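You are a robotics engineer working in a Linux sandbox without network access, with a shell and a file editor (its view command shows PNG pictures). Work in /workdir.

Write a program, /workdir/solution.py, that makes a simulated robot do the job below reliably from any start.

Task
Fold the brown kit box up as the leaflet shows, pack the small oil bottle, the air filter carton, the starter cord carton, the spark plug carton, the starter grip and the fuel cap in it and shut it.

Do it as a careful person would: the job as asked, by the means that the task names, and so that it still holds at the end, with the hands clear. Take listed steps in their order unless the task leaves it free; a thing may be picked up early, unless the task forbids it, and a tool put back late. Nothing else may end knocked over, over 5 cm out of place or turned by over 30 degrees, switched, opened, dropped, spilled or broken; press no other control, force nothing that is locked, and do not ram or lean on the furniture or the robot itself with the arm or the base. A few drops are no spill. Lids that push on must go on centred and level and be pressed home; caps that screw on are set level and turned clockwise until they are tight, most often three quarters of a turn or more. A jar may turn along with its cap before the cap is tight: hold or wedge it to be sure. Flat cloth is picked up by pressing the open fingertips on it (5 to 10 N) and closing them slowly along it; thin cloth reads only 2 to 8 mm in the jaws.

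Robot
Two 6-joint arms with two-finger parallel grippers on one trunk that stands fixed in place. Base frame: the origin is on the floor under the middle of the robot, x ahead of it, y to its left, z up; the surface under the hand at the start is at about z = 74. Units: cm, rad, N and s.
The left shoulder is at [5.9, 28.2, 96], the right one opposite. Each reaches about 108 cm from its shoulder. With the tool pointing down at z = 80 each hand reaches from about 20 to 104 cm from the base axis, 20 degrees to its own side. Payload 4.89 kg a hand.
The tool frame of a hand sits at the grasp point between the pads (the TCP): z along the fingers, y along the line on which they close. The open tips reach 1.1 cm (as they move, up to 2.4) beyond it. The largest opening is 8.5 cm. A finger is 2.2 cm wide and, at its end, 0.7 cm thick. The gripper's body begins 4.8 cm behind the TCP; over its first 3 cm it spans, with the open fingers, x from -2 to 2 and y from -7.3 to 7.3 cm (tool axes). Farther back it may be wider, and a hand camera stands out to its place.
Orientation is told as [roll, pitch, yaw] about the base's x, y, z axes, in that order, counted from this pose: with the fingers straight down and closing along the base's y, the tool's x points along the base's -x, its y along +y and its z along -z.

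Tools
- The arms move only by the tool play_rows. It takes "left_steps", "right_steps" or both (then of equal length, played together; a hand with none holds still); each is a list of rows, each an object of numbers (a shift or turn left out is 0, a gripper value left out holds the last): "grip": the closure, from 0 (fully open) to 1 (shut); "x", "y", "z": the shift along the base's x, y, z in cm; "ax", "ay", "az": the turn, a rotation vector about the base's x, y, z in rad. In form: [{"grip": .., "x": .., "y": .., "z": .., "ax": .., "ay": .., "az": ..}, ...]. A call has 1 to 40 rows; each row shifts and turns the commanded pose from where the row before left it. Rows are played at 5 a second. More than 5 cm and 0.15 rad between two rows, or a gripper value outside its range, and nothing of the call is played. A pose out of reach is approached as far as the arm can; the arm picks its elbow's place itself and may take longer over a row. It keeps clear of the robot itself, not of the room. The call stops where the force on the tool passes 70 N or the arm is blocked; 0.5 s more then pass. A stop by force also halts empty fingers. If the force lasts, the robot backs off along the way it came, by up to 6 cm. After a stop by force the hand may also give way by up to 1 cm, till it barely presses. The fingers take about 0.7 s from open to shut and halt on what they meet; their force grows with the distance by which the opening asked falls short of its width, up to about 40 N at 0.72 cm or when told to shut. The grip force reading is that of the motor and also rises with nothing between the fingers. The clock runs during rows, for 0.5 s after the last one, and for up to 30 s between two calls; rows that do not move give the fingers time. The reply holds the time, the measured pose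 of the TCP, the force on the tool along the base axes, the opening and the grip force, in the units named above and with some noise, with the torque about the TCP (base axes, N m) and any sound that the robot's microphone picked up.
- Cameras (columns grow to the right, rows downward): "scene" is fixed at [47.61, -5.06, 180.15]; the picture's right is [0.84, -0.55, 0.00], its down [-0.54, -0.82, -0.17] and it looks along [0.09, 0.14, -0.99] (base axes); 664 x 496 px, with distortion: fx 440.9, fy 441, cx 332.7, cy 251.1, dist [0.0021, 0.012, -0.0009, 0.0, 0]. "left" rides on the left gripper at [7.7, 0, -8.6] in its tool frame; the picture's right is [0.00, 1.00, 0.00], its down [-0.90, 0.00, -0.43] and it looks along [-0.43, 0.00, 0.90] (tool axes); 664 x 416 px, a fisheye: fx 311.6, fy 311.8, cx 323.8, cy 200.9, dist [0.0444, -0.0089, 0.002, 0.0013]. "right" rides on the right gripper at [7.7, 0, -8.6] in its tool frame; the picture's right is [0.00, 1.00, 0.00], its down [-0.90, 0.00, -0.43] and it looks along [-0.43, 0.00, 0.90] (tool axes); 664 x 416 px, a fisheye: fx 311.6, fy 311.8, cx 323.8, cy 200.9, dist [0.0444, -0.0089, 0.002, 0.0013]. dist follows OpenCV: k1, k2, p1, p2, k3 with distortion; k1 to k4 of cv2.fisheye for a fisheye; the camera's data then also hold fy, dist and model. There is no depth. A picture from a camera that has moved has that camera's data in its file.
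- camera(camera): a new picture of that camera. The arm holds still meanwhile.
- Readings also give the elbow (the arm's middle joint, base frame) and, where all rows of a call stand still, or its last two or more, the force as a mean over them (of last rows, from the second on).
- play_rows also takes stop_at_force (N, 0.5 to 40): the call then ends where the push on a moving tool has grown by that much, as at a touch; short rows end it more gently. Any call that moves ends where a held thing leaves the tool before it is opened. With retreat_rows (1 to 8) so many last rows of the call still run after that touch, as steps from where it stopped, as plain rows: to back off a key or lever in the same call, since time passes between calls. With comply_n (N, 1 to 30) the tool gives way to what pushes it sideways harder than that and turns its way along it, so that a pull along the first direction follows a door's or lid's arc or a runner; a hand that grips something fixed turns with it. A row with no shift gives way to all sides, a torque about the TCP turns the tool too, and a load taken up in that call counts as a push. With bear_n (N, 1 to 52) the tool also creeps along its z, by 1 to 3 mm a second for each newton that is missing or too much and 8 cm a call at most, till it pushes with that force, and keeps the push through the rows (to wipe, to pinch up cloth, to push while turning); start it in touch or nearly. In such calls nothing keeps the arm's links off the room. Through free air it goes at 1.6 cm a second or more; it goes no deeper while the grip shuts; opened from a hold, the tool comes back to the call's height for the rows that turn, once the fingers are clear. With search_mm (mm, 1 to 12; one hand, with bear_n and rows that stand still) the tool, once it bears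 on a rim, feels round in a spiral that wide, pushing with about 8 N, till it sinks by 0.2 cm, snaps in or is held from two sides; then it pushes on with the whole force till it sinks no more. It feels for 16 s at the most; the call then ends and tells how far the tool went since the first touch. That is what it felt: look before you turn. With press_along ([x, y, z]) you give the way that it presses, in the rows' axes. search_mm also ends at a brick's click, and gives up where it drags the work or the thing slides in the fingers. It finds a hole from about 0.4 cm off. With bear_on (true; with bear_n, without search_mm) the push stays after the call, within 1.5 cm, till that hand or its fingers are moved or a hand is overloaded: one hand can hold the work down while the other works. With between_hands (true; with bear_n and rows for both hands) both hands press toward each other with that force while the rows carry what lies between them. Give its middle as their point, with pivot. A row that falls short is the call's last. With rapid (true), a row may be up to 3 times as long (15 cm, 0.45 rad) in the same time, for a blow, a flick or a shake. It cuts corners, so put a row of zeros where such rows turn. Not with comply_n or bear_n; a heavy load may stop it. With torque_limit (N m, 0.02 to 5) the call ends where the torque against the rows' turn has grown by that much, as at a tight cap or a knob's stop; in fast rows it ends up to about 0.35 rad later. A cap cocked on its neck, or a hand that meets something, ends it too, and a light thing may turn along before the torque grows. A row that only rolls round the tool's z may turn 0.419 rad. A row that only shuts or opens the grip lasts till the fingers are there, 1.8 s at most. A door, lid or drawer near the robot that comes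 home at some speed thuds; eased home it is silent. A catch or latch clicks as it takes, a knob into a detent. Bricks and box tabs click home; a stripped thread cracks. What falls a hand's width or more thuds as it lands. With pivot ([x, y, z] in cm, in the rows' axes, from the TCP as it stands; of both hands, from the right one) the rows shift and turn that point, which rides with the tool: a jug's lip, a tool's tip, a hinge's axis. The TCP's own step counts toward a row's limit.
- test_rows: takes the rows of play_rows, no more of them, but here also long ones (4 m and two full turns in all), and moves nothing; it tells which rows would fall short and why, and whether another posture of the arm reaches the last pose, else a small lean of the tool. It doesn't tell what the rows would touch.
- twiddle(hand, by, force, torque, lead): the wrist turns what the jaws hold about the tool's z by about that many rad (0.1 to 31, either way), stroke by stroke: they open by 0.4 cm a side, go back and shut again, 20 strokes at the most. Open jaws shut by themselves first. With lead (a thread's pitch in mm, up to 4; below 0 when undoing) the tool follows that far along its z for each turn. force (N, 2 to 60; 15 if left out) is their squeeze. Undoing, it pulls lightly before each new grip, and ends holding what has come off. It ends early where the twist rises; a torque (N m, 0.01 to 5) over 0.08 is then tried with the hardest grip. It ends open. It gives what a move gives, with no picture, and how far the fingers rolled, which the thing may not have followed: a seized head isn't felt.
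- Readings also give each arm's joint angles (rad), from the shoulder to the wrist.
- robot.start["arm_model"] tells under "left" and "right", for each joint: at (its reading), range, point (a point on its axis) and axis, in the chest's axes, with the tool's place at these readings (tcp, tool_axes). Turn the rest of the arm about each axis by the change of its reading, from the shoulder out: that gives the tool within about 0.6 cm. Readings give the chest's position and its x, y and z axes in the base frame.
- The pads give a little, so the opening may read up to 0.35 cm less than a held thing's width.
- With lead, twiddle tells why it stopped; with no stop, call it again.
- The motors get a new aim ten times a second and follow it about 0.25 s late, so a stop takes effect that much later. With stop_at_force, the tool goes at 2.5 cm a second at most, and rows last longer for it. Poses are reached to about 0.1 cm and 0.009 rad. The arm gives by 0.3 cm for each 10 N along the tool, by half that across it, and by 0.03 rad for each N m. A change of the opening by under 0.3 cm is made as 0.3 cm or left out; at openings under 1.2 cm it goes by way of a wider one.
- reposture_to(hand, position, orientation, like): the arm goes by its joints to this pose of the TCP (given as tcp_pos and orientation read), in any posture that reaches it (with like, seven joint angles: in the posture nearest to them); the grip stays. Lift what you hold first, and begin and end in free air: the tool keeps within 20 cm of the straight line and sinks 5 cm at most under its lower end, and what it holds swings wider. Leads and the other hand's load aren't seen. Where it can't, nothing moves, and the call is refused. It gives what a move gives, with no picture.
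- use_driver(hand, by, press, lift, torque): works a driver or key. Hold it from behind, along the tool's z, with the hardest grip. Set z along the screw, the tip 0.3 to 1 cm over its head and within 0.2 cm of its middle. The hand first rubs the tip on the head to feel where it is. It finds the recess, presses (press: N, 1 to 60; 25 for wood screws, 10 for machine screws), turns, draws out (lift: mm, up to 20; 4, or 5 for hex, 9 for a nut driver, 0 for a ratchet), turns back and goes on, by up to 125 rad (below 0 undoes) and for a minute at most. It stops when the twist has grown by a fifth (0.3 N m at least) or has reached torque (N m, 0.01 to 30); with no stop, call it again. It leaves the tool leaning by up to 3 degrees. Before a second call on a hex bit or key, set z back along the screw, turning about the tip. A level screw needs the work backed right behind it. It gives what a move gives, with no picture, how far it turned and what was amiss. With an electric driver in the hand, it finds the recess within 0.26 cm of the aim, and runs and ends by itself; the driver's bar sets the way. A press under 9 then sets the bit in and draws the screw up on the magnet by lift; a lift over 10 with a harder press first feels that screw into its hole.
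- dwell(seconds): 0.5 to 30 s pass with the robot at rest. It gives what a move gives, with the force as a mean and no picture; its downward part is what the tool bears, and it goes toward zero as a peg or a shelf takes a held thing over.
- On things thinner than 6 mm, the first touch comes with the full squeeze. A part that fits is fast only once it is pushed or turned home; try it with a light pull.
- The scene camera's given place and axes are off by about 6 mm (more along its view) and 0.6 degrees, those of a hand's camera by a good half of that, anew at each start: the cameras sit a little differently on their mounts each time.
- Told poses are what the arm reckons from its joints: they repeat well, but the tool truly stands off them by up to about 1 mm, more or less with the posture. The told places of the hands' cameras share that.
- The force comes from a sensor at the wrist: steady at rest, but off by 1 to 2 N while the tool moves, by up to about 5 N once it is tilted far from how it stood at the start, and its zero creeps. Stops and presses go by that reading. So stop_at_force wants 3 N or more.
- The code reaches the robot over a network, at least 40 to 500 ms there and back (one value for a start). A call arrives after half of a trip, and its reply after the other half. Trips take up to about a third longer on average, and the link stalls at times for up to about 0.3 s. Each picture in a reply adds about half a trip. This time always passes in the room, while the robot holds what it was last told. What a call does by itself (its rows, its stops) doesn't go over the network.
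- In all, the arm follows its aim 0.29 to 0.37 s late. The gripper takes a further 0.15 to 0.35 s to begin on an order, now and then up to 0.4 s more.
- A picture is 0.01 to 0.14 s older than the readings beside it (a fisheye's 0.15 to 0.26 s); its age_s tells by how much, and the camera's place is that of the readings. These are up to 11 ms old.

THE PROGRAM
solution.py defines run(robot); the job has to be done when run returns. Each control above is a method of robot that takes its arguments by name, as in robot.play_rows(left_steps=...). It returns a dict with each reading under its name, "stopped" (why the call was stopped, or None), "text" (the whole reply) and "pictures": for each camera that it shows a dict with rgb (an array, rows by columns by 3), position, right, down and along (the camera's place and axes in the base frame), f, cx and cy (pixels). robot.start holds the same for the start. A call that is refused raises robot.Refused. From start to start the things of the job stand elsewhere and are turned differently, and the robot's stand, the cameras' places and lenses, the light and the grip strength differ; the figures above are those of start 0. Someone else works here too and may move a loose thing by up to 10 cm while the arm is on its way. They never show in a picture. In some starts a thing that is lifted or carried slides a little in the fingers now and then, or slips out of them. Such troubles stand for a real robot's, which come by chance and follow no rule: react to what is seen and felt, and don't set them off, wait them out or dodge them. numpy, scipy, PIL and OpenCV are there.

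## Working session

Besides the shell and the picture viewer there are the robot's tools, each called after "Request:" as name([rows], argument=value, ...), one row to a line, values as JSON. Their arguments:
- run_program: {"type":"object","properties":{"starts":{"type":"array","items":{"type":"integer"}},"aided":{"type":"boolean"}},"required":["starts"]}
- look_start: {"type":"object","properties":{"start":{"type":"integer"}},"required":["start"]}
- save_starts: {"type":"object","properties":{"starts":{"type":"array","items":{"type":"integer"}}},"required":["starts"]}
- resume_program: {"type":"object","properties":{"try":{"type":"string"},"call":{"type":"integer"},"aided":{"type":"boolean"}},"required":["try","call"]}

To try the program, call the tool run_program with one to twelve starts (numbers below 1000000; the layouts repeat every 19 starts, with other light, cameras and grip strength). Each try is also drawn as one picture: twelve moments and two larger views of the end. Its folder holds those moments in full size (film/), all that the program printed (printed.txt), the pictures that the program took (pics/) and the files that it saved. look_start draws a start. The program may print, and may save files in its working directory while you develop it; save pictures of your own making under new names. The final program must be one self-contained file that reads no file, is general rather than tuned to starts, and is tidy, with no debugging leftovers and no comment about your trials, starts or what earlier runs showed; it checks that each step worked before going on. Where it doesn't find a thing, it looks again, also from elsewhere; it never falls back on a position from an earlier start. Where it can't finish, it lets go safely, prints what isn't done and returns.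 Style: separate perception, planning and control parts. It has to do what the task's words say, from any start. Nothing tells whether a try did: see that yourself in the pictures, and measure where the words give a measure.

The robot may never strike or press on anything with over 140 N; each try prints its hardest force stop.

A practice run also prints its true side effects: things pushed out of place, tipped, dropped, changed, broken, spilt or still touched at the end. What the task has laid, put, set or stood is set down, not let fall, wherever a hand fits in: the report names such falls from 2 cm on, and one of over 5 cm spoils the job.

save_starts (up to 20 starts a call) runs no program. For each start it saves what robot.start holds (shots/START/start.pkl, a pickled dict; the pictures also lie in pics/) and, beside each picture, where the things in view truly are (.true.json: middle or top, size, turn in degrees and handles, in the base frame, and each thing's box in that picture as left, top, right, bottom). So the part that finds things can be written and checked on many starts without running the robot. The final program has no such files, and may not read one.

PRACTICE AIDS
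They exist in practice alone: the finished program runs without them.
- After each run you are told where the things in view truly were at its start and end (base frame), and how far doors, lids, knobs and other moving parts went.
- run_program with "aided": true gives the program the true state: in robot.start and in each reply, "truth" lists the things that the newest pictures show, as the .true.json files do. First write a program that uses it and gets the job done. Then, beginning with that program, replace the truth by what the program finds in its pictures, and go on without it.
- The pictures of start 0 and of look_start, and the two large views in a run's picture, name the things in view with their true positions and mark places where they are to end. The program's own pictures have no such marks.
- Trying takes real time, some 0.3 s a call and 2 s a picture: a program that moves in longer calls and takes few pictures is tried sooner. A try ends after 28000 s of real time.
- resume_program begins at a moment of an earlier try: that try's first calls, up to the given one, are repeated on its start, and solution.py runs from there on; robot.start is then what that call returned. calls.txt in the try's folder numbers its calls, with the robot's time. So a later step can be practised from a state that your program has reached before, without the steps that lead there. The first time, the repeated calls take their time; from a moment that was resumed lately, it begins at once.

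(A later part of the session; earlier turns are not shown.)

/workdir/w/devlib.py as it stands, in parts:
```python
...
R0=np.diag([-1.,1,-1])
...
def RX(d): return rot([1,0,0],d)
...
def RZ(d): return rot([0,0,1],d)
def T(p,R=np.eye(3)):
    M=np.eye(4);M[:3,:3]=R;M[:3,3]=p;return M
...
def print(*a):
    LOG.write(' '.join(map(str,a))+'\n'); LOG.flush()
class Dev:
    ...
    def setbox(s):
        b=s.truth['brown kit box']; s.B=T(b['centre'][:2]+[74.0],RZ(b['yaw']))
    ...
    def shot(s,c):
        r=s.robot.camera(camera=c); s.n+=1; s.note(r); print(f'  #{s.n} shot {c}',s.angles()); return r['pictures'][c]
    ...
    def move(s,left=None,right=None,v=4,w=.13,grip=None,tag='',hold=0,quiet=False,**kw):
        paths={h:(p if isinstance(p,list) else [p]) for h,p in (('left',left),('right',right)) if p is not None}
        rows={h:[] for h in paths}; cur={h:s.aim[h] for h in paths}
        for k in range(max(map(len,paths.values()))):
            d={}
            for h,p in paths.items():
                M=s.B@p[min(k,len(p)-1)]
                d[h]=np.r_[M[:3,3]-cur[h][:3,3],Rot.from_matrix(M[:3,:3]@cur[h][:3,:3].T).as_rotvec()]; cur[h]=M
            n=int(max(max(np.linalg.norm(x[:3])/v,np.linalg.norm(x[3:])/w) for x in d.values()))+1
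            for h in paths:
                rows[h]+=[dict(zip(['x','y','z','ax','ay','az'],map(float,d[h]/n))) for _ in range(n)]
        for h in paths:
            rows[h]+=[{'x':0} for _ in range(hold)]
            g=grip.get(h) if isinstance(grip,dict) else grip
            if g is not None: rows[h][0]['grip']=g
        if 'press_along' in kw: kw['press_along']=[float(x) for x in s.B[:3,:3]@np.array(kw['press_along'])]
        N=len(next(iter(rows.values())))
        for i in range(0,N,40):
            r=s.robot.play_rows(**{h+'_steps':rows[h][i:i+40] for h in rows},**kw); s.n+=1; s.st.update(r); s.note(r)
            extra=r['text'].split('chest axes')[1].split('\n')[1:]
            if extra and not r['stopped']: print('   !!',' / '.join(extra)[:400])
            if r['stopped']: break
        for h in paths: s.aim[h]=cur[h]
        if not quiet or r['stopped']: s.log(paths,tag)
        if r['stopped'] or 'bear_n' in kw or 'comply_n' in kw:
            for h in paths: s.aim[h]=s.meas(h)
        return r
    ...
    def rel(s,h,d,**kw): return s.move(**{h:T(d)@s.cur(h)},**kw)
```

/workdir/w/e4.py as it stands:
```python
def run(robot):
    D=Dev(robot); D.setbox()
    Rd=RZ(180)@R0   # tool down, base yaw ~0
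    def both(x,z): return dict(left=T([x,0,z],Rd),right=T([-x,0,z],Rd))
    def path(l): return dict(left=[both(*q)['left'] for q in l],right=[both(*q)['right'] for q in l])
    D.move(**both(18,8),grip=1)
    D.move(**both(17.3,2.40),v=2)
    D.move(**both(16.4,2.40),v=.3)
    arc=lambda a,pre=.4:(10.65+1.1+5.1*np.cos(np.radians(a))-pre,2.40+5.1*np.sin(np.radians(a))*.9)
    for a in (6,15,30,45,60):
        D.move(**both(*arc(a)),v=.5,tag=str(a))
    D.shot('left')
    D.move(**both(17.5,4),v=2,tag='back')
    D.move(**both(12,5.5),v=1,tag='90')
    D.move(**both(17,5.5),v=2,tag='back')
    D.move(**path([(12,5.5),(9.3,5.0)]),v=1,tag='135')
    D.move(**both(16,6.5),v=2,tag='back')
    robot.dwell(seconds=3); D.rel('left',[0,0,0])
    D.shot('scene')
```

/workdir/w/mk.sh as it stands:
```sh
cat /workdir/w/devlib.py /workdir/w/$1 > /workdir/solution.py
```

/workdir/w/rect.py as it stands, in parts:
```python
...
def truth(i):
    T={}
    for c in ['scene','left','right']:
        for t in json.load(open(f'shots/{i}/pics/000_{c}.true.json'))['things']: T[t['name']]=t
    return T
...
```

```bash
cd /workdir; R=$(ls -d runs/* | tail -1); cat $R/log.txt | cut -c1-420
```

```text
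18 0 1 0.35 {'stopped': None, 'text': 'right hand would fall short: row 2 (row 2: joint 3 at its end (1 is at the shoulder); short by 12.4 cm and 0.0 rad; no clear posture reaches the last pose from here; it does with the tool turned by [0.401, -0.349, 0.0] rad about the base axes)', 'right hand would fall short': 'row 2 (row 2: joint 3 at its end (1 is at the shoulder); short by 12.4 cm and 0.0 rad; no clear posture
18 0 -1 0.24 {'stopped': None, 'text': 'every row is in reach', 'every row is in reach': '', 'pictures': {}}
18 15 1 0.26 {'stopped': None, 'text': 'every row is in reach', 'every row is in reach': '', 'pictures': {}}
18 15 -1 0.24 {'stopped': None, 'text': 'every row is in reach', 'every row is in reach': '', 'pictures': {}}
18 30 1 0.27 {'stopped': None, 'text': 'every row is in reach', 'every row is in reach': '', 'pictures': {}}
18 30 -1 0.23 {'stopped': None, 'text': 'every row is in reach', 'every row is in reach': '', 'pictures': {}}
12 0 1 0.38 {'stopped': None, 'text': 'every row is in reach', 'every row is in reach': '', 'pictures': {}}
12 0 -1 0.34 {'stopped': None, 'text': 'every row is in reach', 'every row is in reach': '', 'pictures': {}}
12 15 1 0.3 {'stopped': None, 'text': 'every row is in reach', 'every row is in reach': '', 'pictures': {}}
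12 15 -1 0.26 {'stopped': None, 'text': 'every row is in reach', 'every row is in reach': '', 'pictures': {}}
12 30 1 0.27 {'stopped': None, 'text': 'every row is in reach', 'every row is in reach': '', 'pictures': {}}
12 30 -1 0.31 {'stopped': None, 'text': 'every row is in reach', 'every row is in reach': '', 'pictures': {}}
8 0 1 0.43 {'stopped': None, 'text': 'every row is in reach', 'every row is in reach': '', 'pictures': {}}
8 0 -1 0.5 {'stopped': None, 'text': 'left hand would fall short: row 2 (row 2: the arm would meet the other arm; short by 2.1 cm and 0.0 rad; another posture of the arm reaches the last pose)\nright hand would fall short: row 2 (row 2: the arm would meet the other arm; short by 1.1 cm and 0.0 rad; another posture of the arm reaches the last pose)', 'left hand would fall short': 'row 2 (row 2: the arm would meet the 
8 15 1 0.33 {'stopped': None, 'text': 'every row is in reach', 'every row is in reach': '', 'pictures': {}}
8 15 -1 0.31 {'stopped': None, 'text': 'every row is in reach', 'every row is in reach': '', 'pictures': {}}
8 30 1 0.42 {'stopped': None, 'text': 'every row is in reach', 'every row is in reach': '', 'pictures': {}}
8 30 -1 0.31 {'stopped': None, 'text': 'every row is in reach', 'every row is in reach': '', 'pictures': {}}
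#1 5.1  L p[16.74 -2.35  9.99] e[-1.26 -2.35  1.99] F[-0.31 -0.08  0.4 ] g8.52 R p[-15.43   3.36   9.51] e[2.57 3.36 1.51] F[-0.22 -0.29  0.1 ] g8.52  box [68.8, 8.1, 74.1] -176.0 t0 | ls=0 rs=0 lbe=0 rfe=-0 rbe=0 lfe=-0 bw=-0
t: 5.1
left_tcp_pos: [51.94, 9.28, 83.99]
left_orientation: [0.003, 0.002, 0.058]
left_contact_force: [0.3, 0.1, 0.4]
left_moment: [-0.02, 0.03, 0.01]
left_finger_gap: 8.52
left_gripper_force: 0.1
left_joint angles: [0.38, 0.396, 0.0, 1.934, 2.327, 1.574, 0.438]
left_elbow: [21.01, 35.29, 135.21]
right_tcp_pos: [84.43, 5.82, 83.51]
right_orientation: [0.002, -0.004, 0.059]
right_contact_force: [0.2, 0.3, 0.1]
right_moment: [-0.02, 0.03, 0.0]
right_finger_gap: 8.52
right_gripper_force: 0.2
right_joint angles: [0.401, 1.386, 0.0, 0.084, 1.475, 1.569, 0.342]
right_elbow: [44.2, -25.01, 103.81]
right hand out of reach, approached as far as the arm can: row 10 (row 10: joint 3 at its end (1 is at the shoulder); short by 0.6 cm and 0.0 rad)
left joints allow a turn about the tool's z of: [3.491, -2.618]
right joints allow a turn about the tool's z of: [2.618, -3.316]
chest position: [0.01, -0.01, 96.0]
chest axes: [[1.0, 0.0001, -0.0002], [-0.0001, 1.0, 0.0], [0.0002, 0.0, 1.0]]
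```

```bash
cd /workdir; python3 - <<'E'
s=open('w/devlib.py').read()
s=s.replace("""            extra=r['text'].split('chest axes')[1].split('\\n')[1:]
            if extra and not r['stopped']: print('   !!',' / '.join(extra)[:400])
            if r['stopped']: break
""","""            extra=[l for l in r['text'].split('\\n') if not l.startswith(('t:','left_','right_','chest','stopped')) and 'joints allow' not in l]
            if extra: print('   !!',' / '.join(extra)[:300])
            if any('out of reach' in l for l in extra): raise RuntimeError('reach')
            if r['stopped']: break
""")
open('w/devlib.py','w').write(s)
s=open('w/e4.py').read()
s=s.replace("def both(x,z): return dict(left=T([x,0,z],Rd),right=T([-x,0,z],Rd))","def both(x,z): t=0 if z<4.9 or x>17.6 else 12; return dict(left=T([-x,0,z],RX(t)@Rd),right=T([x,0,z],RX(-t)@Rd))")
s=s.replace("    D.shot('scene')","    D.move(**path([(12,5.5),(9.3,5.0),(8.2,3.4)]),v=1,tag='170')\n    D.move(**both(16,8),v=2,tag='back')\n    robot.dwell(seconds=5); D.rel('left',[0,0,0])\n    D.shot('scene')")
open('w/e4.py','w').write(s)
E
sh w/mk.sh e4.py
```

```text
(no output)
```

Request:
run_program(starts=[1], aided=true)

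```text
start 1: the program ran to its end; ended at 37 s after 21 calls; force stops 0; side effects: none; picture: runs/008_start1/film.png
truly, at the start (base frame, cm): brown kit box middle [68.8, 8.1, 74.1], turned -176.0 degrees; small oil bottle middle [52.2, -22.7, 75.0], turned 149.0 degrees; brown kit box inside top [68.8, 8.0, 74.3], turned -176.0 degrees; air filter carton middle [66.3, 44.5, 75.0], turned 85.0 degrees; starter cord carton middle [68.0, 34.6, 75.0], turned 164.0 degrees; spark plug carton middle [53.7, 37.6, 75.1], turned 40.0 degrees; starter grip middle [59.1, -34.7, 74.9], turned 82.0 degrees; fuel cap middle [86.4, -24.9, 75.0], turned 152.0 degrees; brown kit box lid flap middle [70.9, -22.5, 74.1], turned to 0.0 degrees (shut 90.0, open 0.0); brown kit box right lid wing middle [58.1, -13.9, 74.1], turned to 0.0 degrees (shut 90.0, open 0.0); brown kit box lid middle [70.2, -12.7, 74.1], turned to 0.0 degrees (shut 90.0, open 0.0); brown kit box left lid wing middle [82.4, -12.2, 74.1], turned to 0.0 degrees (shut 90.0, open 0.0); brown kit box inner wall middle [67.7, 24.6, 74.1], turned to -0.0 degrees (shut 90.0, open 0.0); brown kit box back wall middle [69.5, -2.6, 74.1], turned to -0.0 degrees (shut 90.0, open 0.0); brown kit box right back ear middle [56.3, -3.4, 74.1], turned to 0.0 degrees (shut 90.0, open 0.0); brown kit box wall top middle [67.9, 21.7, 74.1], turned to -0.0 degrees (shut 90.0, open 0.0)
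truly, at the end (base frame, cm): brown kit box middle [68.2, 8.1, 74.1], turned -176.0 degrees; brown kit box inside top [68.2, 7.9, 74.3], turned -176.0 degrees; air filter carton middle [66.3, 44.5, 75.0], turned 85.0 degrees; starter cord carton middle [68.0, 34.6, 75.0], turned 164.0 degrees; spark plug carton middle [53.7, 37.6, 75.1], turned 40.0 degrees; fuel cap middle [86.4, -24.9, 75.0], turned 152.0 degrees; brown kit box right side middle [55.0, 7.2, 74.5], turned to 8.6 degrees (shut 90.0, open 0.0); brown kit box left side middle [81.3, 9.0, 74.7], turned to 12.5 degrees (shut 90.0, open 0.0); brown kit box right back ear middle [55.7, -3.4, 74.5], turned to 0.0 degrees (shut 90.0, open 0.0); brown kit box right front ear middle [54.3, 18.0, 74.5], turned to 0.0 degrees (shut 90.0, open 0.0); brown kit box left back ear middle [82.0, -1.7, 74.7], turned to -0.0 degrees (shut 90.0, open 0.0); brown kit box left front ear middle [80.6, 19.7, 74.7], turned to -0.0 degrees (shut 90.0, open 0.0); box leaflet middle [100.2, 1.4, 87.3], turned -91.0 degrees; brown kit box back wall middle [68.9, -2.6, 74.2], turned to 0.0 degrees (shut 90.0, open 0.0); brown kit box front wall middle [67.4, 18.8, 74.2], turned to 0.0 degrees (shut 90.0, open 0.0); brown kit box wall top middle [67.3, 21.7, 74.2], turned to -0.0 degrees (shut 90.0, open 0.0)
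truly, parts that move: brown kit box lid flap turns from 90 (shut) to 0 (open) degrees: 0 at the start, 0 to 0 on the way, 0 at the end; brown kit box right lid wing turns from 90 (shut) to 0 (open) degrees: 0 at the start, 0 to 0 on the way, 0 at the end; brown kit box lid turns from 90 (shut) to 0 (open) degrees: 0 at the start, 0 to 0 on the way, 0 at the end; brown kit box left lid wing turns from 90 (shut) to 0 (open) degrees: 0 at the start, 0 to 0 on the way, 0 at the end; brown kit box inner wall turns from 90 (shut) to 0 (open) degrees: -0 at the start, -0 to -0 on the way, -0 at the end; brown kit box back wall turns from 90 (shut) to 0 (open) degrees: -0 at the start, -1.2 to -0 on the way, 0 at the end; brown kit box right back ear turns from 90 (shut) to 0 (open) degrees: 0 at the start, 0 to 0 on the way, 0 at the end; brown kit box wall top turns from 90 (shut) to 0 (open) degrees: -0 at the start, -0 to -0 on the way, -0 at the end
```

```bash
cd /workdir; R=$(ls -d runs/* | tail -1); cat $R/log.txt | cut -c1-300; ls $R/pics
```

```text
#1 3.0  L p[-17.97  -0.03   7.92] e[ 0.03 -0.03 -0.08] F[0.  0.  0.3] g0.0 R p[18.04 -0.04  8.07] e[ 0.04 -0.04  0.07] F[-0.22 -0.29  0.2 ] g0.0  box [68.8, 8.1, 74.1] -176.0 t0 | ls=0 rs=0 lbe=0 lfe=-0 rbe=0 rfe=-0 fw=-0
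#2 4.4  L p[-17.28  -0.05   2.4 ] e[ 0.02 -0.05  0.  ] F[ 1.38 -0.3   3.7 ] g0.0 R p[17.31 -0.01  2.49] e[ 0.01 -0.01  0.09] F[-0.01 -0.2   0.4 ] g0.0  box [68.8, 8.1, 74.1] -176.0 t0 | ls=0 rs=0 rbe=0 lfe=-0 lbe=0 rfe=-0 fw=-0
#3 5.8  L p[-16.76  -0.13   2.52] e[-0.36 -0.13  0.12] F[-11.85  -0.37   0.1 ] g0.0 R p[16.81 -0.01  2.41] e[ 0.41 -0.01  0.01] F[11.11 -0.18  3.5 ] g0.0  box [68.8, 8.2, 74.2] -176.0 t0 | rs=-0 ls=0 rbe=0 lfe=-0 lbe=-0 rfe=0 bw=-0
#4 6.8 6 L p[-16.77  -0.13   2.92] e[-0.35 -0.13  0.04] F[-10.65  -0.36  -0.1 ] g0.0 R p[16.82 -0.02  2.73] e[ 0.4  -0.02 -0.15] F[10.69 -0.45 -0.6 ] g0.0  box [68.8, 8.2, 74.5] -176.0 t0 | rs=0 ls=0 rbe=0 lfe=-0 lbe=-0 rfe=0 bw=-1
#5 8.0 15 L p[-16.71  -0.15   3.79] e[-0.44 -0.15  0.2 ] F[-14.97  -0.46  -0.1 ] g0.0 R p[16.84 -0.06  3.39] e[ 0.56 -0.06 -0.2 ] F[15.13 -0.16 -0.9 ] g0.0  box [68.7, 8.2, 75.2] -176.0 t1 | rs=2 ls=2 rbe=0 lfe=-0 lbe=-0 rfe=0 bw=-1
#6 9.4 30 L p[-16.2   -0.15   4.98] e[-0.43 -0.15  0.29] F[-13.41   0.34   1.9 ] g0.0 R p[16.23 -0.04  4.59] e[ 0.46 -0.04 -0.1 ] F[13.51 -0.34  0.7 ] g0.0  box [68.9, 8.2, 74.1] -176.0 t0 | rs=25 ls=30 rbe=0 lfe=-0 lbe=-0 rfe=0 fw=0
#7 10.9 45 L p[-14.97  -0.02   5.6 ] e[-0.01 -0.02 -0.05] F[ 0.35 -0.73  0.2 ] g0.0 R p[14.94 -0.    5.7 ] e[-0.02 -0.    0.05] F[-0.62 -0.26  0.5 ] g0.0  box [68.2, 8.1, 74.1] -176.0 t0 | rs=9 ls=12 rbe=0 lbe=-0 lfe=-0 rfe=0 bw=0
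#8 12.3 60 L p[-13.91  -0.02   6.34] e[-0.01 -0.02 -0.04] F[ 0.56 -0.54  0.3 ] g0.0 R p[13.97  0.02  6.4 ] e[0.07 0.02 0.02] F[-0.23 -0.39  0.1 ] g0.0  box [68.2, 8.1, 74.1] -176.0 t0 | ls=12 rs=9 rbe=0 lbe=-0 lfe=-0 rfe=0 bw=0 fw=0
  #9 shot left box [68.2, 8.1, 74.1] -176.0 t0 | ls=12 rs=9 rbe=0 lfe=-0 lbe=-0 rfe=0 bw=0 fw=0
#10 13.9 back L p[-17.47  -0.02   3.97] e[ 0.03 -0.02 -0.03] F[ 0.08 -0.31  0.5 ] g0.0 R p[17.52  0.01  4.02] e[0.02 0.01 0.02] F[-0.29  0.22 -0.3 ] g0.0  box [68.2, 8.1, 74.1] -176.0 t0 | rs=9 ls=12 rbe=0 rfe=0 lfe=-0 lbe=-0 bw=0
#11 15.9 90 L p[-12.03  -0.07   5.51] e[-0.03 -0.07  0.01] F[ 0.26 -0.52  0.8 ] g0.0 R p[12.07 -0.02  5.57] e[ 0.07 -0.02  0.07] F[-0.12 -0.29  0.1 ] g0.0  box [68.2, 8.1, 74.1] -176.0 t0 | ls=12 rs=9 lfe=-0 lbe=-0 rbe=0 rfe=0 bw=0 fw=0
#12 17.3 back L p[-16.99  -0.1    5.49] e[ 0.01 -0.1  -0.01] F[ 1.16 -0.58  0.7 ] g0.0 R p[17.05  0.1   5.52] e[0.05 0.1  0.02] F[-0.21 -0.09  0.1 ] g0.0  box [68.2, 8.1, 74.1] -176.0 t0 | rs=9 ls=12 rbe=0 rfe=0 lfe=-0 lbe=-0 bw=0
#13 19.9 135 L p[-9.27 -0.06  4.96] e[ 0.03 -0.06 -0.04] F[ 0.07 -0.41  0.3 ] g0.0 R p[9.34 0.02 5.01] e[0.04 0.02 0.01] F[-0.2   0.01 -0.1 ] g0.0  box [68.2, 8.1, 74.1] -176.0 t0 | ls=12 rs=9 lfe=-0 lbe=-0 rbe=0 rfe=0 bw=0 fw=0
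#14 21.5 back L p[-15.98  -0.05   6.45] e[ 0.02 -0.05 -0.05] F[ 0.98 -0.37  0.6 ] g0.0 R p[16.05  0.07  6.53] e[0.05 0.07 0.03] F[-0.83 -0.44  0.4 ] g0.0  box [68.2, 8.1, 74.1] -176.0 t0 | rs=9 ls=12 rbe=0 lfe=-0 rfe=0 lbe=-0 bw=0
#15 26.2  L p[-15.98  -0.04   6.47] e[ 0.02 -0.04 -0.03] F[ 0.96 -0.57  0.5 ] g0.0  
   !! stops so far: 1
#16 28.8 170 L p[-9.28 -0.1   4.76] e[-1.08 -0.1   1.36] F[ 0.27 -0.42  0.5 ] g0.0 R p[9.36 0.1  4.82] e[1.16 0.1  1.42] F[-0.11 -0.19  0.2 ] g0.0 stopped in row 10 (left hand): the arm was blocked (arm near the other arm); the commanded box [68.2, 8.1, 74.1] -176.0 t0 | ls=12 rs=9 lfe=-0 lbe=-0 rbe
   !! stops so far: 1
#17 30.4 back L p[-16.06   0.01   8.06] e[-0.06  0.01  0.06] F[ 1.13 -1.08  0.6 ] g0.0 R p[16.01 -0.01  8.07] e[ 0.01 -0.01  0.07] F[-0.73 -0.45  0.  ] g0.0  box [68.2, 8.1, 74.1] -176.0 t0 | rs=9 ls=12 rbe=0 rfe=0 lbe=-0 lfe=-0 bw=0
   !! stops so far: 1
#18 37.0  L p[-16.07   0.03   8.07] e[-0.07  0.03  0.07] F[ 1.23 -0.99  0.7 ] g0.0  
  #19 shot scene box [68.2, 8.1, 74.1] -176.0 t0 | rs=9 ls=12 rbe=0 rfe=0 lbe=-0 lfe=-0 bw=0
000_left.json
000_left.png
000_right.json
000_right.png
000_scene.json
000_scene.png
011_left.json
011_left.png
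027_scene.json
027_scene.png
```

```bash
cd /workdir; sed -i "s/'chest','stopped'))/'chest','stopped','stops so far'))/" w/devlib.py; cat > w/e4.py <<'E'
def run(robot):
    D=Dev(robot); D.setbox()
    Rd=RZ(180)@R0   # tool down, base yaw ~0
    def both(x,z,t=0):
        f=lambda s:T([-s*x,0,z],RX(s*t))@T([0,0,2.4+.7*np.tan(np.radians(t))],Rd)
        return dict(left=f(1),right=f(-1))
    def path(l): return dict(left=[both(*q)['left'] for q in l],right=[both(*q)['right'] for q in l])
    D.move(**both(18,5),grip=1)
    D.move(**both(17.3,0),v=2)
    D.move(**path([(16.3,0),(16.3,.5),(16.2,1.0),(15.7,1.9),(15,2.5),(14.4,2.7)]),v=.5,tag='pre')
    D.move(**both(17.3,2),v=1.5,tag='back')
    D.move(**both(17.3,0.2),v=1.5)
    for q in [(15.5,.6),(14.3,1.8)]: D.move(**both(*q),v=.7,tag='60')
    D.move(**both(17.3,1.5),v=1.5,tag='back')
    D.move(**both(17.3,1,25),v=1.5)
    for q in [(14.3,2,25),(12,2.8,25)]: D.move(**both(*q),v=1,tag='90')
    D.move(**both(17,2.8,25),v=1.5,tag='back')
    D.move(**path([(12,3,25),(9.8,3,25)]),v=1,tag='125')
    D.move(**both(16,3.5,25),v=1.5,tag='back')
    robot.dwell(seconds=3); D.rel('left',[0,0,0])
    D.move(**path([(12,3.5,30),(9.8,3,30),(8.6,1.8,30)]),v=1,tag='150')
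    D.move(**both(14,5.5,25),v=1.5,tag='back')
    D.move(**path([(12,3.5,30),(9.8,3,30),(8.6,1.8,30),(8.2,.9,30)]),v=1,tag='170')
    D.move(**both(14,6,25),v=1.5,tag='back')
    robot.dwell(seconds=5); D.rel('left',[0,0,0])
    D.shot('scene')
E
sh w/mk.sh e4.py
```

```text
(no output)
```

Request:
run_program(starts=[1], aided=true)

```text
start 1: the program ran to its end; ended at 46 s after 23 calls; force stops 0; side effects: none; picture: runs/009_start1/film.png
truly, at the start (base frame, cm): brown kit box middle [68.8, 8.1, 74.1], turned -176.0 degrees; small oil bottle middle [52.2, -22.7, 75.0], turned 149.0 degrees; brown kit box inside top [68.8, 8.0, 74.3], turned -176.0 degrees; air filter carton middle [66.3, 44.5, 75.0], turned 85.0 degrees; starter cord carton middle [68.0, 34.6, 75.0], turned 164.0 degrees; spark plug carton middle [53.7, 37.6, 75.1], turned 40.0 degrees; starter grip middle [59.1, -34.7, 74.9], turned 82.0 degrees; fuel cap middle [86.4, -24.9, 75.0], turned 152.0 degrees; brown kit box lid flap middle [70.9, -22.5, 74.1], turned to 0.0 degrees (shut 90.0, open 0.0); brown kit box right lid wing middle [58.1, -13.9, 74.1], turned to 0.0 degrees (shut 90.0, open 0.0); brown kit box lid middle [70.2, -12.7, 74.1], turned to 0.0 degrees (shut 90.0, open 0.0); brown kit box left lid wing middle [82.4, -12.2, 74.1], turned to 0.0 degrees (shut 90.0, open 0.0); brown kit box inner wall middle [67.7, 24.6, 74.1], turned to -0.0 degrees (shut 90.0, open 0.0); brown kit box back wall middle [69.5, -2.6, 74.1], turned to -0.0 degrees (shut 90.0, open 0.0); brown kit box right back ear middle [56.3, -3.4, 74.1], turned to 0.0 degrees (shut 90.0, open 0.0); brown kit box wall top middle [67.9, 21.7, 74.1], turned to -0.0 degrees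 (shut 90.0, open 0.0)
truly, at the end (base frame, cm): brown kit box middle [61.7, 6.0, 74.2], turned -165.0 degrees; small oil bottle middle [51.8, -23.2, 75.0], turned 141.0 degrees; brown kit box inside top [61.7, 5.8, 74.3], turned -165.0 degrees; air filter carton middle [66.3, 44.5, 75.0], turned 85.0 degrees; starter cord carton middle [68.0, 34.6, 75.0], turned 164.0 degrees; spark plug carton middle [53.7, 37.6, 75.1], turned 40.0 degrees; starter grip middle [59.1, -34.7, 74.9], turned 82.0 degrees; fuel cap middle [86.4, -24.9, 75.0], turned 152.0 degrees; brown kit box right side middle [49.0, 2.5, 74.8], turned to 15.6 degrees (shut 90.0, open 0.0); brown kit box left side middle [73.9, 9.3, 75.8], turned to 39.7 degrees (shut 90.0, open 0.0); brown kit box right front ear middle [46.2, 12.9, 74.8], turned to -0.1 degrees (shut 90.0, open 0.0); brown kit box front wall middle [58.9, 16.3, 74.2], turned to 0.0 degrees (shut 90.0, open 0.0); brown kit box left back ear middle [76.7, -1.0, 75.8], turned to -0.0 degrees (shut 90.0, open 0.0); brown kit box right back ear middle [51.8, -7.8, 74.8], turned to 0.0 degrees (shut 90.0, open 0.0); brown kit box wall top middle [58.1, 19.1, 74.2], turned to -0.0 degrees (shut 90.0, open 0.0); brown kit box left front ear middle [71.1, 19.6, 75.8], turned to -0.1 degrees (shut 90.0, open 0.0)
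truly, parts that move: brown kit box lid flap turns from 90 (shut) to 0 (open) degrees: 0 at the start, 0 to 0 on the way, 0 at the end; brown kit box right lid wing turns from 90 (shut) to 0 (open) degrees: 0 at the start, 0 to 0 on the way, 0 at the end; brown kit box lid turns from 90 (shut) to 0 (open) degrees: 0 at the start, 0 to 0 on the way, 0 at the end; brown kit box left lid wing turns from 90 (shut) to 0 (open) degrees: 0 at the start, 0 to 0 on the way, 0 at the end; brown kit box inner wall turns from 90 (shut) to 0 (open) degrees: -0 at the start, -0 to -0 on the way, -0 at the end; brown kit box back wall turns from 90 (shut) to 0 (open) degrees: -0 at the start, -0.2 to -0 on the way, -0 at the end; brown kit box right back ear turns from 90 (shut) to 0 (open) degrees: 0 at the start, 0 to 0 on the way, 0 at the end; brown kit box wall top turns from 90 (shut) to 0 (open) degrees: -0 at the start, -0 to -0 on the way, -0 at the end
```

```bash
cd /workdir; R=$(ls -d runs/* | tail -1); cat $R/log.txt | cut -c1-300; ls $R/pics
```

```text
#1 3.0  L p[-17.93  -0.01   7.43] e[ 0.07 -0.01  0.03] F[ 0.09 -0.21  0.1 ] g0.0 R p[18.08  0.02  7.35] e[ 0.08  0.02 -0.05] F[ 0.19 -0.11  0.4 ] g0.0  box [68.8, 8.1, 74.1] -176.0 t0 | ls=0 rs=0 rbe=0 lbe=0 lfe=-0 rfe=-0 fw=-0
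#2 4.4  L p[-17.26  -0.07   2.4 ] e[ 0.04 -0.07  0.  ] F[-0.2   0.01  1.2 ] g0.0 R p[17.28  0.03  2.38] e[-0.02  0.03 -0.02] F[0.51 0.16 0.5 ] g0.0  box [68.8, 8.1, 74.1] -176.0 t0 | ls=0 rs=0 rbe=0 lfe=-0 lbe=0 rfe=-0 fw=-0
#3 8.0 pre L p[-15.16  -0.15   6.37] e[-0.76 -0.15  1.27] F[-18.72  -1.1   15.6 ] g0.0 R p[15.48 -0.07  5.59] e[ 1.08 -0.07  0.49] F[31.25  1.12 18.1 ] g0.0  box [69.0, 8.2, 74.1] -176.0 t0 | rs=39 ls=50 rbe=0 lfe=-0 rfe=0 lbe=-0 fw=0
#4 9.2 back L p[-17.28  -0.06   4.41] e[ 0.02 -0.06  0.01] F[ 0.3  -0.02  0.7 ] g0.0 R p[17.27  0.01  4.4 ] e[-0.03  0.01  0.  ] F[ 0.29 -0.12  0.  ] g0.0  box [68.8, 8.2, 74.2] -176.0 t0 | ls=22 rs=15 lbe=-0 rbe=0 lfe=-0 rfe=0 bw=-0
#5 10.5  L p[-17.28  -0.08   2.6 ] e[ 0.02 -0.08  0.  ] F[ 0.09 -0.11  0.5 ] g0.0 R p[17.32  0.01  2.58] e[ 0.02  0.01 -0.02] F[ 0.58 -0.24  0.6 ] g0.0  
#6 11.9 60 L p[-16.16  -0.11   3.8 ] e[-0.66 -0.11  0.8 ] F[-17.98   0.86   9.1 ] g0.0 R p[16.35 -0.05  2.95] e[ 0.85 -0.05 -0.05] F[23.84 -0.26  5.7 ] g0.0  box [69.0, 8.2, 74.1] -176.0 t0 | ls=34 rs=18 rbe=0 lbe=-0 lfe=-0 rfe=0 fw=0
#7 13.3 60 L p[-14.41  -0.1    4.23] e[-0.11 -0.1   0.03] F[-3.55 -0.65  0.6 ] g0.0 R p[14.46  0.03  4.05] e[ 0.16  0.03 -0.15] F[ 3.58 -0.45 -0.4 ] g0.0  box [70.6, 8.2, 74.3] -176.0 t1 | ls=82 rs=28 lfe=-0 lbe=-0 rbe=0 rfe=-0 fw=0 bw=0
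#8 14.7 back L p[-17.22  -0.05   3.94] e[ 0.08 -0.05  0.04] F[0.31 0.08 0.5 ] g0.0 R p[17.31  0.06  3.88] e[ 0.01  0.06 -0.02] F[ 0.08 -0.31  0.1 ] g0.0  box [69.4, 8.2, 74.2] -176.0 t0 | ls=39 rs=16 lbe=-0 lfe=-0 rfe=-0 rbe=0 bw=-0
#9 16.3  L p[-17.32  -1.21   3.5 ] e[-0.02 -0.06  0.03] F[ 1.06 -0.68  0.3 ] g0.0 R p[17.31  1.2   3.45] e[ 0.01  0.04 -0.02] F[-1.03 -0.43  0.  ] g0.0  box [69.4, 8.2, 74.2] -176.0 t0 | ls=39 rs=16 lfe=-0 rbe=0 lbe=-0 rfe=-0 fw=0
#10 17.9 90 L p[-14.38  -1.29   4.55] e[-0.08 -0.14  0.08] F[-2.46 -0.83  1.1 ] g0.0 R p[14.41  1.18  4.42] e[ 0.11  0.03 -0.05] F[ 2.67 -0.49 -0.6 ] g0.0  box [70.8, 8.3, 74.1] -176.0 t0 | ls=84 rs=22 lfe=-0 rbe=0 lbe=-0 rfe=-0 fw=0 bw=-0
#11 19.4 90 L p[-12.02  -1.27   5.31] e[-0.02 -0.12  0.04] F[ 0.76 -0.55  0.2 ] g0.0 R p[11.98  1.25  5.24] e[-0.02  0.1  -0.03] F[-1.13 -0.32 -0.1 ] g0.0  box [65.5, 7.0, 74.2] -169.0 t0 | ls=45 rs=16 lfe=-0 lbe=-0 rfe=-0 rbe=0 fw=0 bw=-0
#12 21.0 back L p[-17.02  -1.25   5.25] e[-0.02 -0.09 -0.02] F[ 1.66 -0.62  0.8 ] g0.0 R p[17.05  1.21  5.28] e[0.05 0.06 0.01] F[-1.13 -0.42 -0.2 ] g0.0  box [65.4, 7.0, 74.2] -169.0 t0 | rs=16 ls=42 rfe=-0 rbe=0 lbe=-0 lfe=-0 fw=0
#13 23.6 125 L p[-9.81 -1.27  5.46] e[-0.01 -0.12 -0.01] F[ 0.35 -0.73  0.7 ] g0.0 R p[9.86 1.29 5.47] e[ 0.06  0.13 -0.  ] F[-0.65 -0.76  0.  ] g0.0  box [63.1, 6.3, 74.1] -167.0 t0 | ls=40 rs=16 lfe=-0 lbe=-0 fw=0 bw=-0 rfe=-0 wt=-0
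#14 25.4 back L p[-16.    -1.29   5.97] e[ 0.   -0.13 -0.  ] F[ 1.67 -0.52  0.7 ] g0.0 R p[16.08  1.25  5.9 ] e[ 0.08  0.1  -0.07] F[-1.43 -0.4  -0.5 ] g0.0  box [63.1, 6.3, 74.1] -167.0 t0 | rs=16 ls=40 rfe=-0 rbe=0 lbe=-0 fw=0 lfe=-0 wt=-0
#15 30.0  L p[-16.01  -1.29   5.98] e[-0.01 -0.13  0.01] F[ 1.66 -0.62  0.6 ] g0.0  
#16 32.9 150 L p[-8.66 -1.54  4.23] e[-0.06 -0.14  0.  ] F[ 0.76 -0.65  0.8 ] g0.0 R p[8.7  1.48 4.16] e[ 0.1   0.07 -0.07] F[-1.13 -0.32  0.1 ] g0.0  box [62.0, 6.0, 74.1] -165.0 t0 | ls=40 fw=0 lfe=-0 lbe=-0 rs=16 bw=-0 wt=-0 rfe=-0
#17 34.7 back L p[-14.07  -1.3    7.95] e[-0.07 -0.15 -0.02] F[ 1.28 -0.39  0.4 ] g0.0 R p[14.06  1.3   7.93] e[ 0.06  0.15 -0.04] F[-1.03 -0.33 -0.4 ] g0.0  box [62.0, 6.0, 74.1] -165.0 t0 | rs=16 ls=40 rfe=-0 fw=0 lbe=-0 rbe=0 lfe=-0 wt=-0
#18 37.3 170 L p[-8.3  -1.51  3.36] e[-0.1  -0.11  0.03] F[ 1.23 -0.99  0.9 ] g0.0 R p[8.28 1.5  3.27] e[ 0.08  0.09 -0.06] F[-1.54 -0.49  0.3 ] g0.0  box [61.7, 6.0, 74.2] -165.0 t0 | ls=40 fw=0 lfe=-0 lbe=-0 bw=-0 rs=16 wt=-0 rfe=-0
#19 39.3 back L p[-14.07  -1.32   8.45] e[-0.07 -0.17 -0.02] F[ 1.45 -0.8   0.6 ] g0.0 R p[14.15  1.32  8.39] e[ 0.15  0.16 -0.08] F[-1.16 -0.82 -0.2 ] g0.0  box [61.7, 6.0, 74.2] -165.0 t0 | rs=16 ls=40 rfe=-0 fw=0 lbe=-0 rbe=0 wt=-0 lfe=-0
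#20 45.9  L p[-14.09  -1.32   8.47] e[-0.09 -0.17 -0.  ] F[ 1.35 -0.8   0.4 ] g0.0  
  #21 shot scene box [61.7, 6.0, 74.2] -165.0 t0 | rs=16 ls=40 rfe=-0 fw=0 lbe=-0 rbe=0 wt=-0 lfe=-0
000_left.json
000_left.png
000_right.json
000_right.png
000_scene.json
000_scene.png
030_scene.json
030_scene.png
```

```bash
cd /workdir; cat > w/e6.py <<'E'
def run(robot):
    D=Dev(robot); D.setbox()
    Rd=RZ(180)@R0   # tool down, base yaw ~0
    def tip(x,y,z,t=0): return T([x,y,z],RX(t))@T([0,0,2.4+.7*abs(np.tan(np.radians(t)))],Rd)
    def both(x,z): return dict(left=tip(-x,0,z),right=tip(x,0,z))
    def path(l): return dict(left=[both(*q)['left'] for q in l],right=[both(*q)['right'] for q in l])
    D.move(**both(18,5),grip=1)
    D.move(**both(17.3,0),v=2)
    D.move(**path([(16.3,0),(16.3,.5),(16.2,1.0),(15.8,1.9),(15.3,2.6)]),v=.5,tag='pre')
    D.move(**both(17.5,3),v=1.5,tag='back')
    D.setbox()
    D.move(left=[tip(-5,-2,4,40)],right=tip(17.5,0,.3,-15))
    D.move(left=[tip(-5,-2,-.5,40)],v=1.5)
    def arc(a,h=1.1):
        a=np.radians(a); n=np.array([np.sin(a),-np.cos(a)])*.15; u=np.array([np.cos(a),np.sin(a)])
        q=np.array([10.65,.15])+n+(5.1*u-[0,h] if a<=np.pi/2 else (5.1-h)*u)
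        return tip(q[0]+1.1,2,max(q[1],0.05),-15)
    last=15
    for a in (60,90,120,150,165,175,180):
        D.move(right=[arc(b) for b in np.arange(last,a+.1,7.5 if a<170 else 5)]+[arc(a)],v=1.5,hold=1,tag=str(a))
        last=max(15,7.5*int((a-10)*.5/7.5)-7.5)
        D.move(right=[arc(b) for b in np.arange(a,last-1,-15)]+[T([.8,0,0])@arc(last)],v=2,tag='back')
    D.move(right=[arc(b) for b in np.arange(last,180.1,7.5)],v=1.5,hold=20,tag='hold')
    D.move(right=[arc(b) for b in np.arange(180,last-1,-15)]+[T([.8,0,0])@arc(last)],v=2,tag='back')
    robot.dwell(seconds=5); D.rel('right',[0,0,0])
    D.shot('scene')
E
sh w/mk.sh e6.py
```

```text
(no output)
```

Request:
run_program(starts=[1], aided=true)

```text
start 1: the program ran to its end; ended at 75 s after 25 calls; force stops 0; side effects: kit box is still touched; picture: runs/010_start1/film.png
truly, at the start (base frame, cm): brown kit box middle [68.8, 8.1, 74.1], turned -176.0 degrees; small oil bottle middle [52.2, -22.7, 75.0], turned 149.0 degrees; brown kit box inside top [68.8, 8.0, 74.3], turned -176.0 degrees; air filter carton middle [66.3, 44.5, 75.0], turned 85.0 degrees; starter cord carton middle [68.0, 34.6, 75.0], turned 164.0 degrees; spark plug carton middle [53.7, 37.6, 75.1], turned 40.0 degrees; starter grip middle [59.1, -34.7, 74.9], turned 82.0 degrees; fuel cap middle [86.4, -24.9, 75.0], turned 152.0 degrees; brown kit box lid flap middle [70.9, -22.5, 74.1], turned to 0.0 degrees (shut 90.0, open 0.0); brown kit box right lid wing middle [58.1, -13.9, 74.1], turned to 0.0 degrees (shut 90.0, open 0.0); brown kit box lid middle [70.2, -12.7, 74.1], turned to 0.0 degrees (shut 90.0, open 0.0); brown kit box left lid wing middle [82.4, -12.2, 74.1], turned to 0.0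 degrees (shut 90.0, open 0.0); brown kit box inner wall middle [67.7, 24.6, 74.1], turned to -0.0 degrees (shut 90.0, open 0.0); brown kit box back wall middle [69.5, -2.6, 74.1], turned to -0.0 degrees (shut 90.0, open 0.0); brown kit box right back ear middle [56.3, -3.4, 74.1], turned to 0.0 degrees (shut 90.0, open 0.0); brown kit box wall top middle [67.9, 21.7, 74.1], turned to -0.0 degrees (shut 90.0, open 0.0)
truly, at the end (base frame, cm): brown kit box middle [69.2, 8.2, 74.1], turned -175.0 degrees; small oil bottle middle [52.2, -22.7, 75.0], turned 149.0 degrees; brown kit box inside top [69.2, 8.0, 74.3], turned -175.0 degrees; air filter carton middle [66.3, 44.5, 75.0], turned 85.0 degrees; starter cord carton middle [68.0, 34.6, 75.0], turned 164.0 degrees; spark plug carton middle [53.7, 37.6, 75.1], turned 40.0 degrees; starter grip middle [59.1, -34.7, 74.9], turned 82.0 degrees; fuel cap middle [86.4, -24.9, 75.0], turned 152.0 degrees; brown kit box right side middle [56.2, 7.1, 75.0], turned to 19.2 degrees (shut 90.0, open 0.0); brown kit box front wall middle [68.3, 18.9, 74.2], turned to 0.0 degrees (shut 90.0, open 0.0); brown kit box left side middle [82.3, 9.3, 74.8], turned to 13.7 degrees (shut 90.0, open 0.0); brown kit box right back ear middle [57.1, -3.6, 75.0], turned to -0.0 degrees (shut 90.0, open 0.0); brown kit box left front ear middle [81.4, 20.0, 74.8], turned to -0.0 degrees (shut 90.0, open 0.0); brown kit box wall top middle [68.1, 21.7, 74.2], turned to -0.0 degrees (shut 90.0, open 0.0); brown kit box inner wall middle [67.8, 24.6, 74.2], turned to -0.0 degrees (shut 90.0, open 0.0); brown kit box right front ear middle [55.3, 17.8, 75.0], turned to 0.0 degrees (shut 90.0, open 0.0)
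truly, parts that move: brown kit box lid flap turns from 90 (shut) to 0 (open) degrees: 0 at the start, 0 to 0 on the way, 0 at the end; brown kit box right lid wing turns from 90 (shut) to 0 (open) degrees: 0 at the start, 0 to 0 on the way, 0 at the end; brown kit box lid turns from 90 (shut) to 0 (open) degrees: 0 at the start, 0 to 0 on the way, 0 at the end; brown kit box left lid wing turns from 90 (shut) to 0 (open) degrees: 0 at the start, 0 to 0 on the way, 0 at the end; brown kit box inner wall turns from 90 (shut) to 0 (open) degrees: -0 at the start, -0 to -0 on the way, -0 at the end; brown kit box back wall turns from 90 (shut) to 0 (open) degrees: -0 at the start, -0 to -0 on the way, 0 at the end; brown kit box right back ear turns from 90 (shut) to 0 (open) degrees: 0 at the start, 0 to 0 on the way, -0 at the end; brown kit box wall top turns from 90 (shut) to 0 (open) degrees: -0 at the start, -0 to -0 on the way, -0 at the end
```

```bash
cd /workdir; R=$(ls -d runs/* | tail -1); cat $R/log.txt | sed 's/ e\[[^]]*\]//g' | cut -c1-200; ls $R/pics
```

```text
#1 3.0  L p[-17.93  -0.01   7.43] F[ 0.09 -0.21  0.1 ] g0.0 R p[18.08  0.02  7.35] F[ 0.19 -0.11  0.4 ] g0.0  box [68.8, 8.1, 74.1] -176.0 t0 | ls=0 rs=0 rbe=0 lbe=0 lfe=-0 rfe=-0 fw=-0
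#2 4.4  L p[-17.26  -0.07   2.4 ] F[-0.2   0.01  1.2 ] g0.0 R p[17.28  0.03  2.38] F[0.51 0.16 0.5 ] g0.0  box [68.8, 8.1, 74.1] -176.0 t0 | ls=0 rs=0 rbe=0 lfe=-0 lbe=0 rfe=-0 fw=-0
#3 7.4 pre L p[-15.85  -0.16   5.56] F[-14.78  -2.07   5.7 ] g0.0 R p[16.01 -0.04  4.96] F[18.1   0.74  4.6 ] g0.0  box [68.9, 8.2, 74.1] -176.0 t0 | rs=30 ls=38 rbe=0 lfe=-0 lbe=-0 rfe=0 fw=0
#4 8.6 back L p[-17.46  -0.08   5.44] F[0.21 0.19 0.4 ] g0.0 R p[17.51  0.02  5.36] F[ 0.27 -0.42  0.  ] g0.0  box [68.8, 8.2, 74.1] -176.0 t0 | ls=14 rs=9 lbe=-0 rbe=0 lfe=-0 rfe=0 bw=-0
#5 10.7  L p[-5.06 -3.97  6.41] F[ 1.64 -0.92  0.8 ] g0.0 R p[17.51  0.64  2.83] F[-0.62 -0.26  0.1 ] g0.0  box [68.8, 8.2, 74.1] -176.0 t0 | rs=9 fw=0 ls=14 rbe=0 lfe=-0 rfe=0 wt=-0 iw=-0
#6 12.3  L p[-5.07 -3.95  2.33] F[ 3.68 -0.36 12.4 ] g0.0  box [68.8, 8.1, 74.1] -176.0 t0 | rs=9 fw=0 ls=14 lfe=-0 wt=-0 rbe=0 rfe=0 iw=-0
#7 15.1 60 R p[14.78  2.73  6.05] F[9.69 2.43 4.8 ] g0.0  box [69.3, 8.2, 74.1] -175.0 t0 | rs=47 fw=0 ls=14 rbe=0 lfe=-0 wt=-0 iw=-0 rfe=0
#8 16.9 back R p[17.54  2.69  2.7 ] F[-0.74 -0.55 -0.3 ] g0.0  box [69.3, 8.2, 74.1] -175.0 t0 | rs=21 fw=0 ls=14 rbe=0 lfe=-0 wt=-0 iw=-0 rfe=0
#9 20.3 90 R p[11.97  2.71  6.64] F[-0.81 -0.14 -0.1 ] g0.0  
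#10 22.3 back R p[17.03  2.66  3.94] F[-0.74 -0.55 -0.1 ] g0.0  box [69.3, 8.2, 74.1] -175.0 t0 | rs=19 fw=0 ls=14 rbe=0 lfe=-0 wt=-0 iw=-0 rfe=0
#11 26.1 120 R p[9.91 2.66 6.2 ] F[-0.43 -0.37 -0.1 ] g0.0  
#12 28.4 back R p[16.29  2.7   5.03] F[-0.71 -0.15  0.  ] g0.0  
#13 32.6 150 R p[8.42 2.65 4.76] F[-0.52 -0.26  0.2 ] g0.0  box [69.2, 8.2, 74.1] -175.0 t0 | rs=19 fw=0 ls=14 rbe=0 lfe=-0 wt=-0 bw=0 iw=-0
#14 35.0 back R p[15.25  2.65  5.91] F[-0.85 -0.64  0.3 ] g0.0  box [69.2, 8.2, 74.1] -175.0 t0 | rs=19 fw=0 ls=14 rbe=0 lfe=-0 wt=-0 iw=-0 rfe=0
#15 39.2 165 R p[7.99 2.61 3.83] F[-0.52 -0.26  0.  ] g0.0  box [69.2, 8.2, 74.1] -175.0 t0 | rs=19 fw=0 ls=14 rbe=0 lfe=-0 wt=-0 bw=0 iw=-0
#16 41.6 back R p[14.69  2.64  6.22] F[-0.75 -0.65 -0.2 ] g0.0  box [69.2, 8.2, 74.1] -175.0 t0 | rs=19 fw=0 ls=14 rbe=0 lfe=-0 wt=-0 iw=-0 rfe=0
#17 47.2 175 R p[7.77 2.63 3.11] F[-0.52 -0.26  0.2 ] g0.0  box [69.2, 8.2, 74.1] -175.0 t0 | rs=19 fw=0 ls=14 rbe=0 lfe=-0 wt=-0 bw=0 iw=-0
#18 49.6 back R p[14.03  2.65  6.46] F[-0.63 -0.36  0.  ] g0.0  box [69.2, 8.2, 74.1] -175.0 t0 | rs=19 fw=0 ls=14 rbe=0 lfe=-0 wt=-0 iw=-0 rfe=0
#19 55.3 180 R p[7.79 2.71 2.83] F[-0.52 -0.26  0.2 ] g0.0  box [69.2, 8.2, 74.1] -175.0 t0 | rs=19 fw=0 ls=14 rbe=0 lfe=-0 wt=-0 bw=0 iw=-0
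#20 57.9 back R p[14.01  2.65  6.43] F[-0.93 -0.44  0.2 ] g0.0  box [69.2, 8.2, 74.1] -175.0 t0 | rs=19 fw=0 ls=14 rbe=0 lfe=-0 wt=-0 iw=-0 rfe=0
#21 65.7 hold R p[7.74 2.64 2.79] F[-0.53 -0.46  0.4 ] g0.0  box [69.2, 8.2, 74.1] -175.0 t0 | rs=19 fw=0 ls=14 rbe=-0 lfe=-0 wt=-0 bw=0 iw=-0
#22 68.3 back R p[14.02  2.65  6.47] F[-0.72 -0.25 -0.3 ] g0.0  box [69.2, 8.2, 74.1] -175.0 t0 | rs=19 fw=0 ls=14 rbe=-0 lfe=-0 wt=-0 iw=-0 rfe=0
#23 75.0  R p[14.01  2.66  6.46] F[-0.65 -0.76 -0.1 ] g0.0  
  #24 shot scene box [69.2, 8.2, 74.1] -175.0 t0 | rs=19 fw=0 ls=14 rbe=-0 lfe=-0 wt=-0 iw=-0 rfe=0
000_left.json
000_left.png
000_right.json
000_right.png
000_scene.json
000_scene.png
035_scene.json
035_scene.png
```

```bash
cd /workdir; python3 - <<'E'
s=open('w/e6.py').read()
a=s.index("    last=15"); 
s=s[:a]+'''    def ang(n='right side'): return D.truth[n]['now']
    def fold(a,h=1.1,hold=1):
        s0=min(ang()-6,80); h=min(h,5.1*np.sin(np.radians(s0)))
        ar=list(np.linspace(s0,a,int((a-s0)/8)+2))
        D.move(right=[T([.5,0,0])@arc(s0,h)]+[arc(b,h) for b in ar],v=1.5,hold=hold,tag=str(a))
        s1=max(a*.5-15,12)
        D.move(right=[arc(b,h) for b in np.arange(a,s1,-15)]+[T([.8,0,0])@arc(s1,h)],v=2,tag='back')
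    fold(70);fold(120);fold(150);fold(180)
    robot.dwell(seconds=5); D.rel('right',[0,0,0])
    fold(180,hold=20)
    robot.dwell(seconds=5); D.rel('right',[0,0,0])
    robot.dwell(seconds=15); D.rel('right',[0,0,0])
    D.shot('scene')
'''
s=s.replace("tip(17.5,0,.3,-15)","tip(17.8,2,.1,-15)").replace("tip(-5,-2,-.5,40)","tip(-5,-2,-.9,40)")
open('w/e6.py','w').write(s)
E
sh w/mk.sh e6.py
```

```text
(no output)
```

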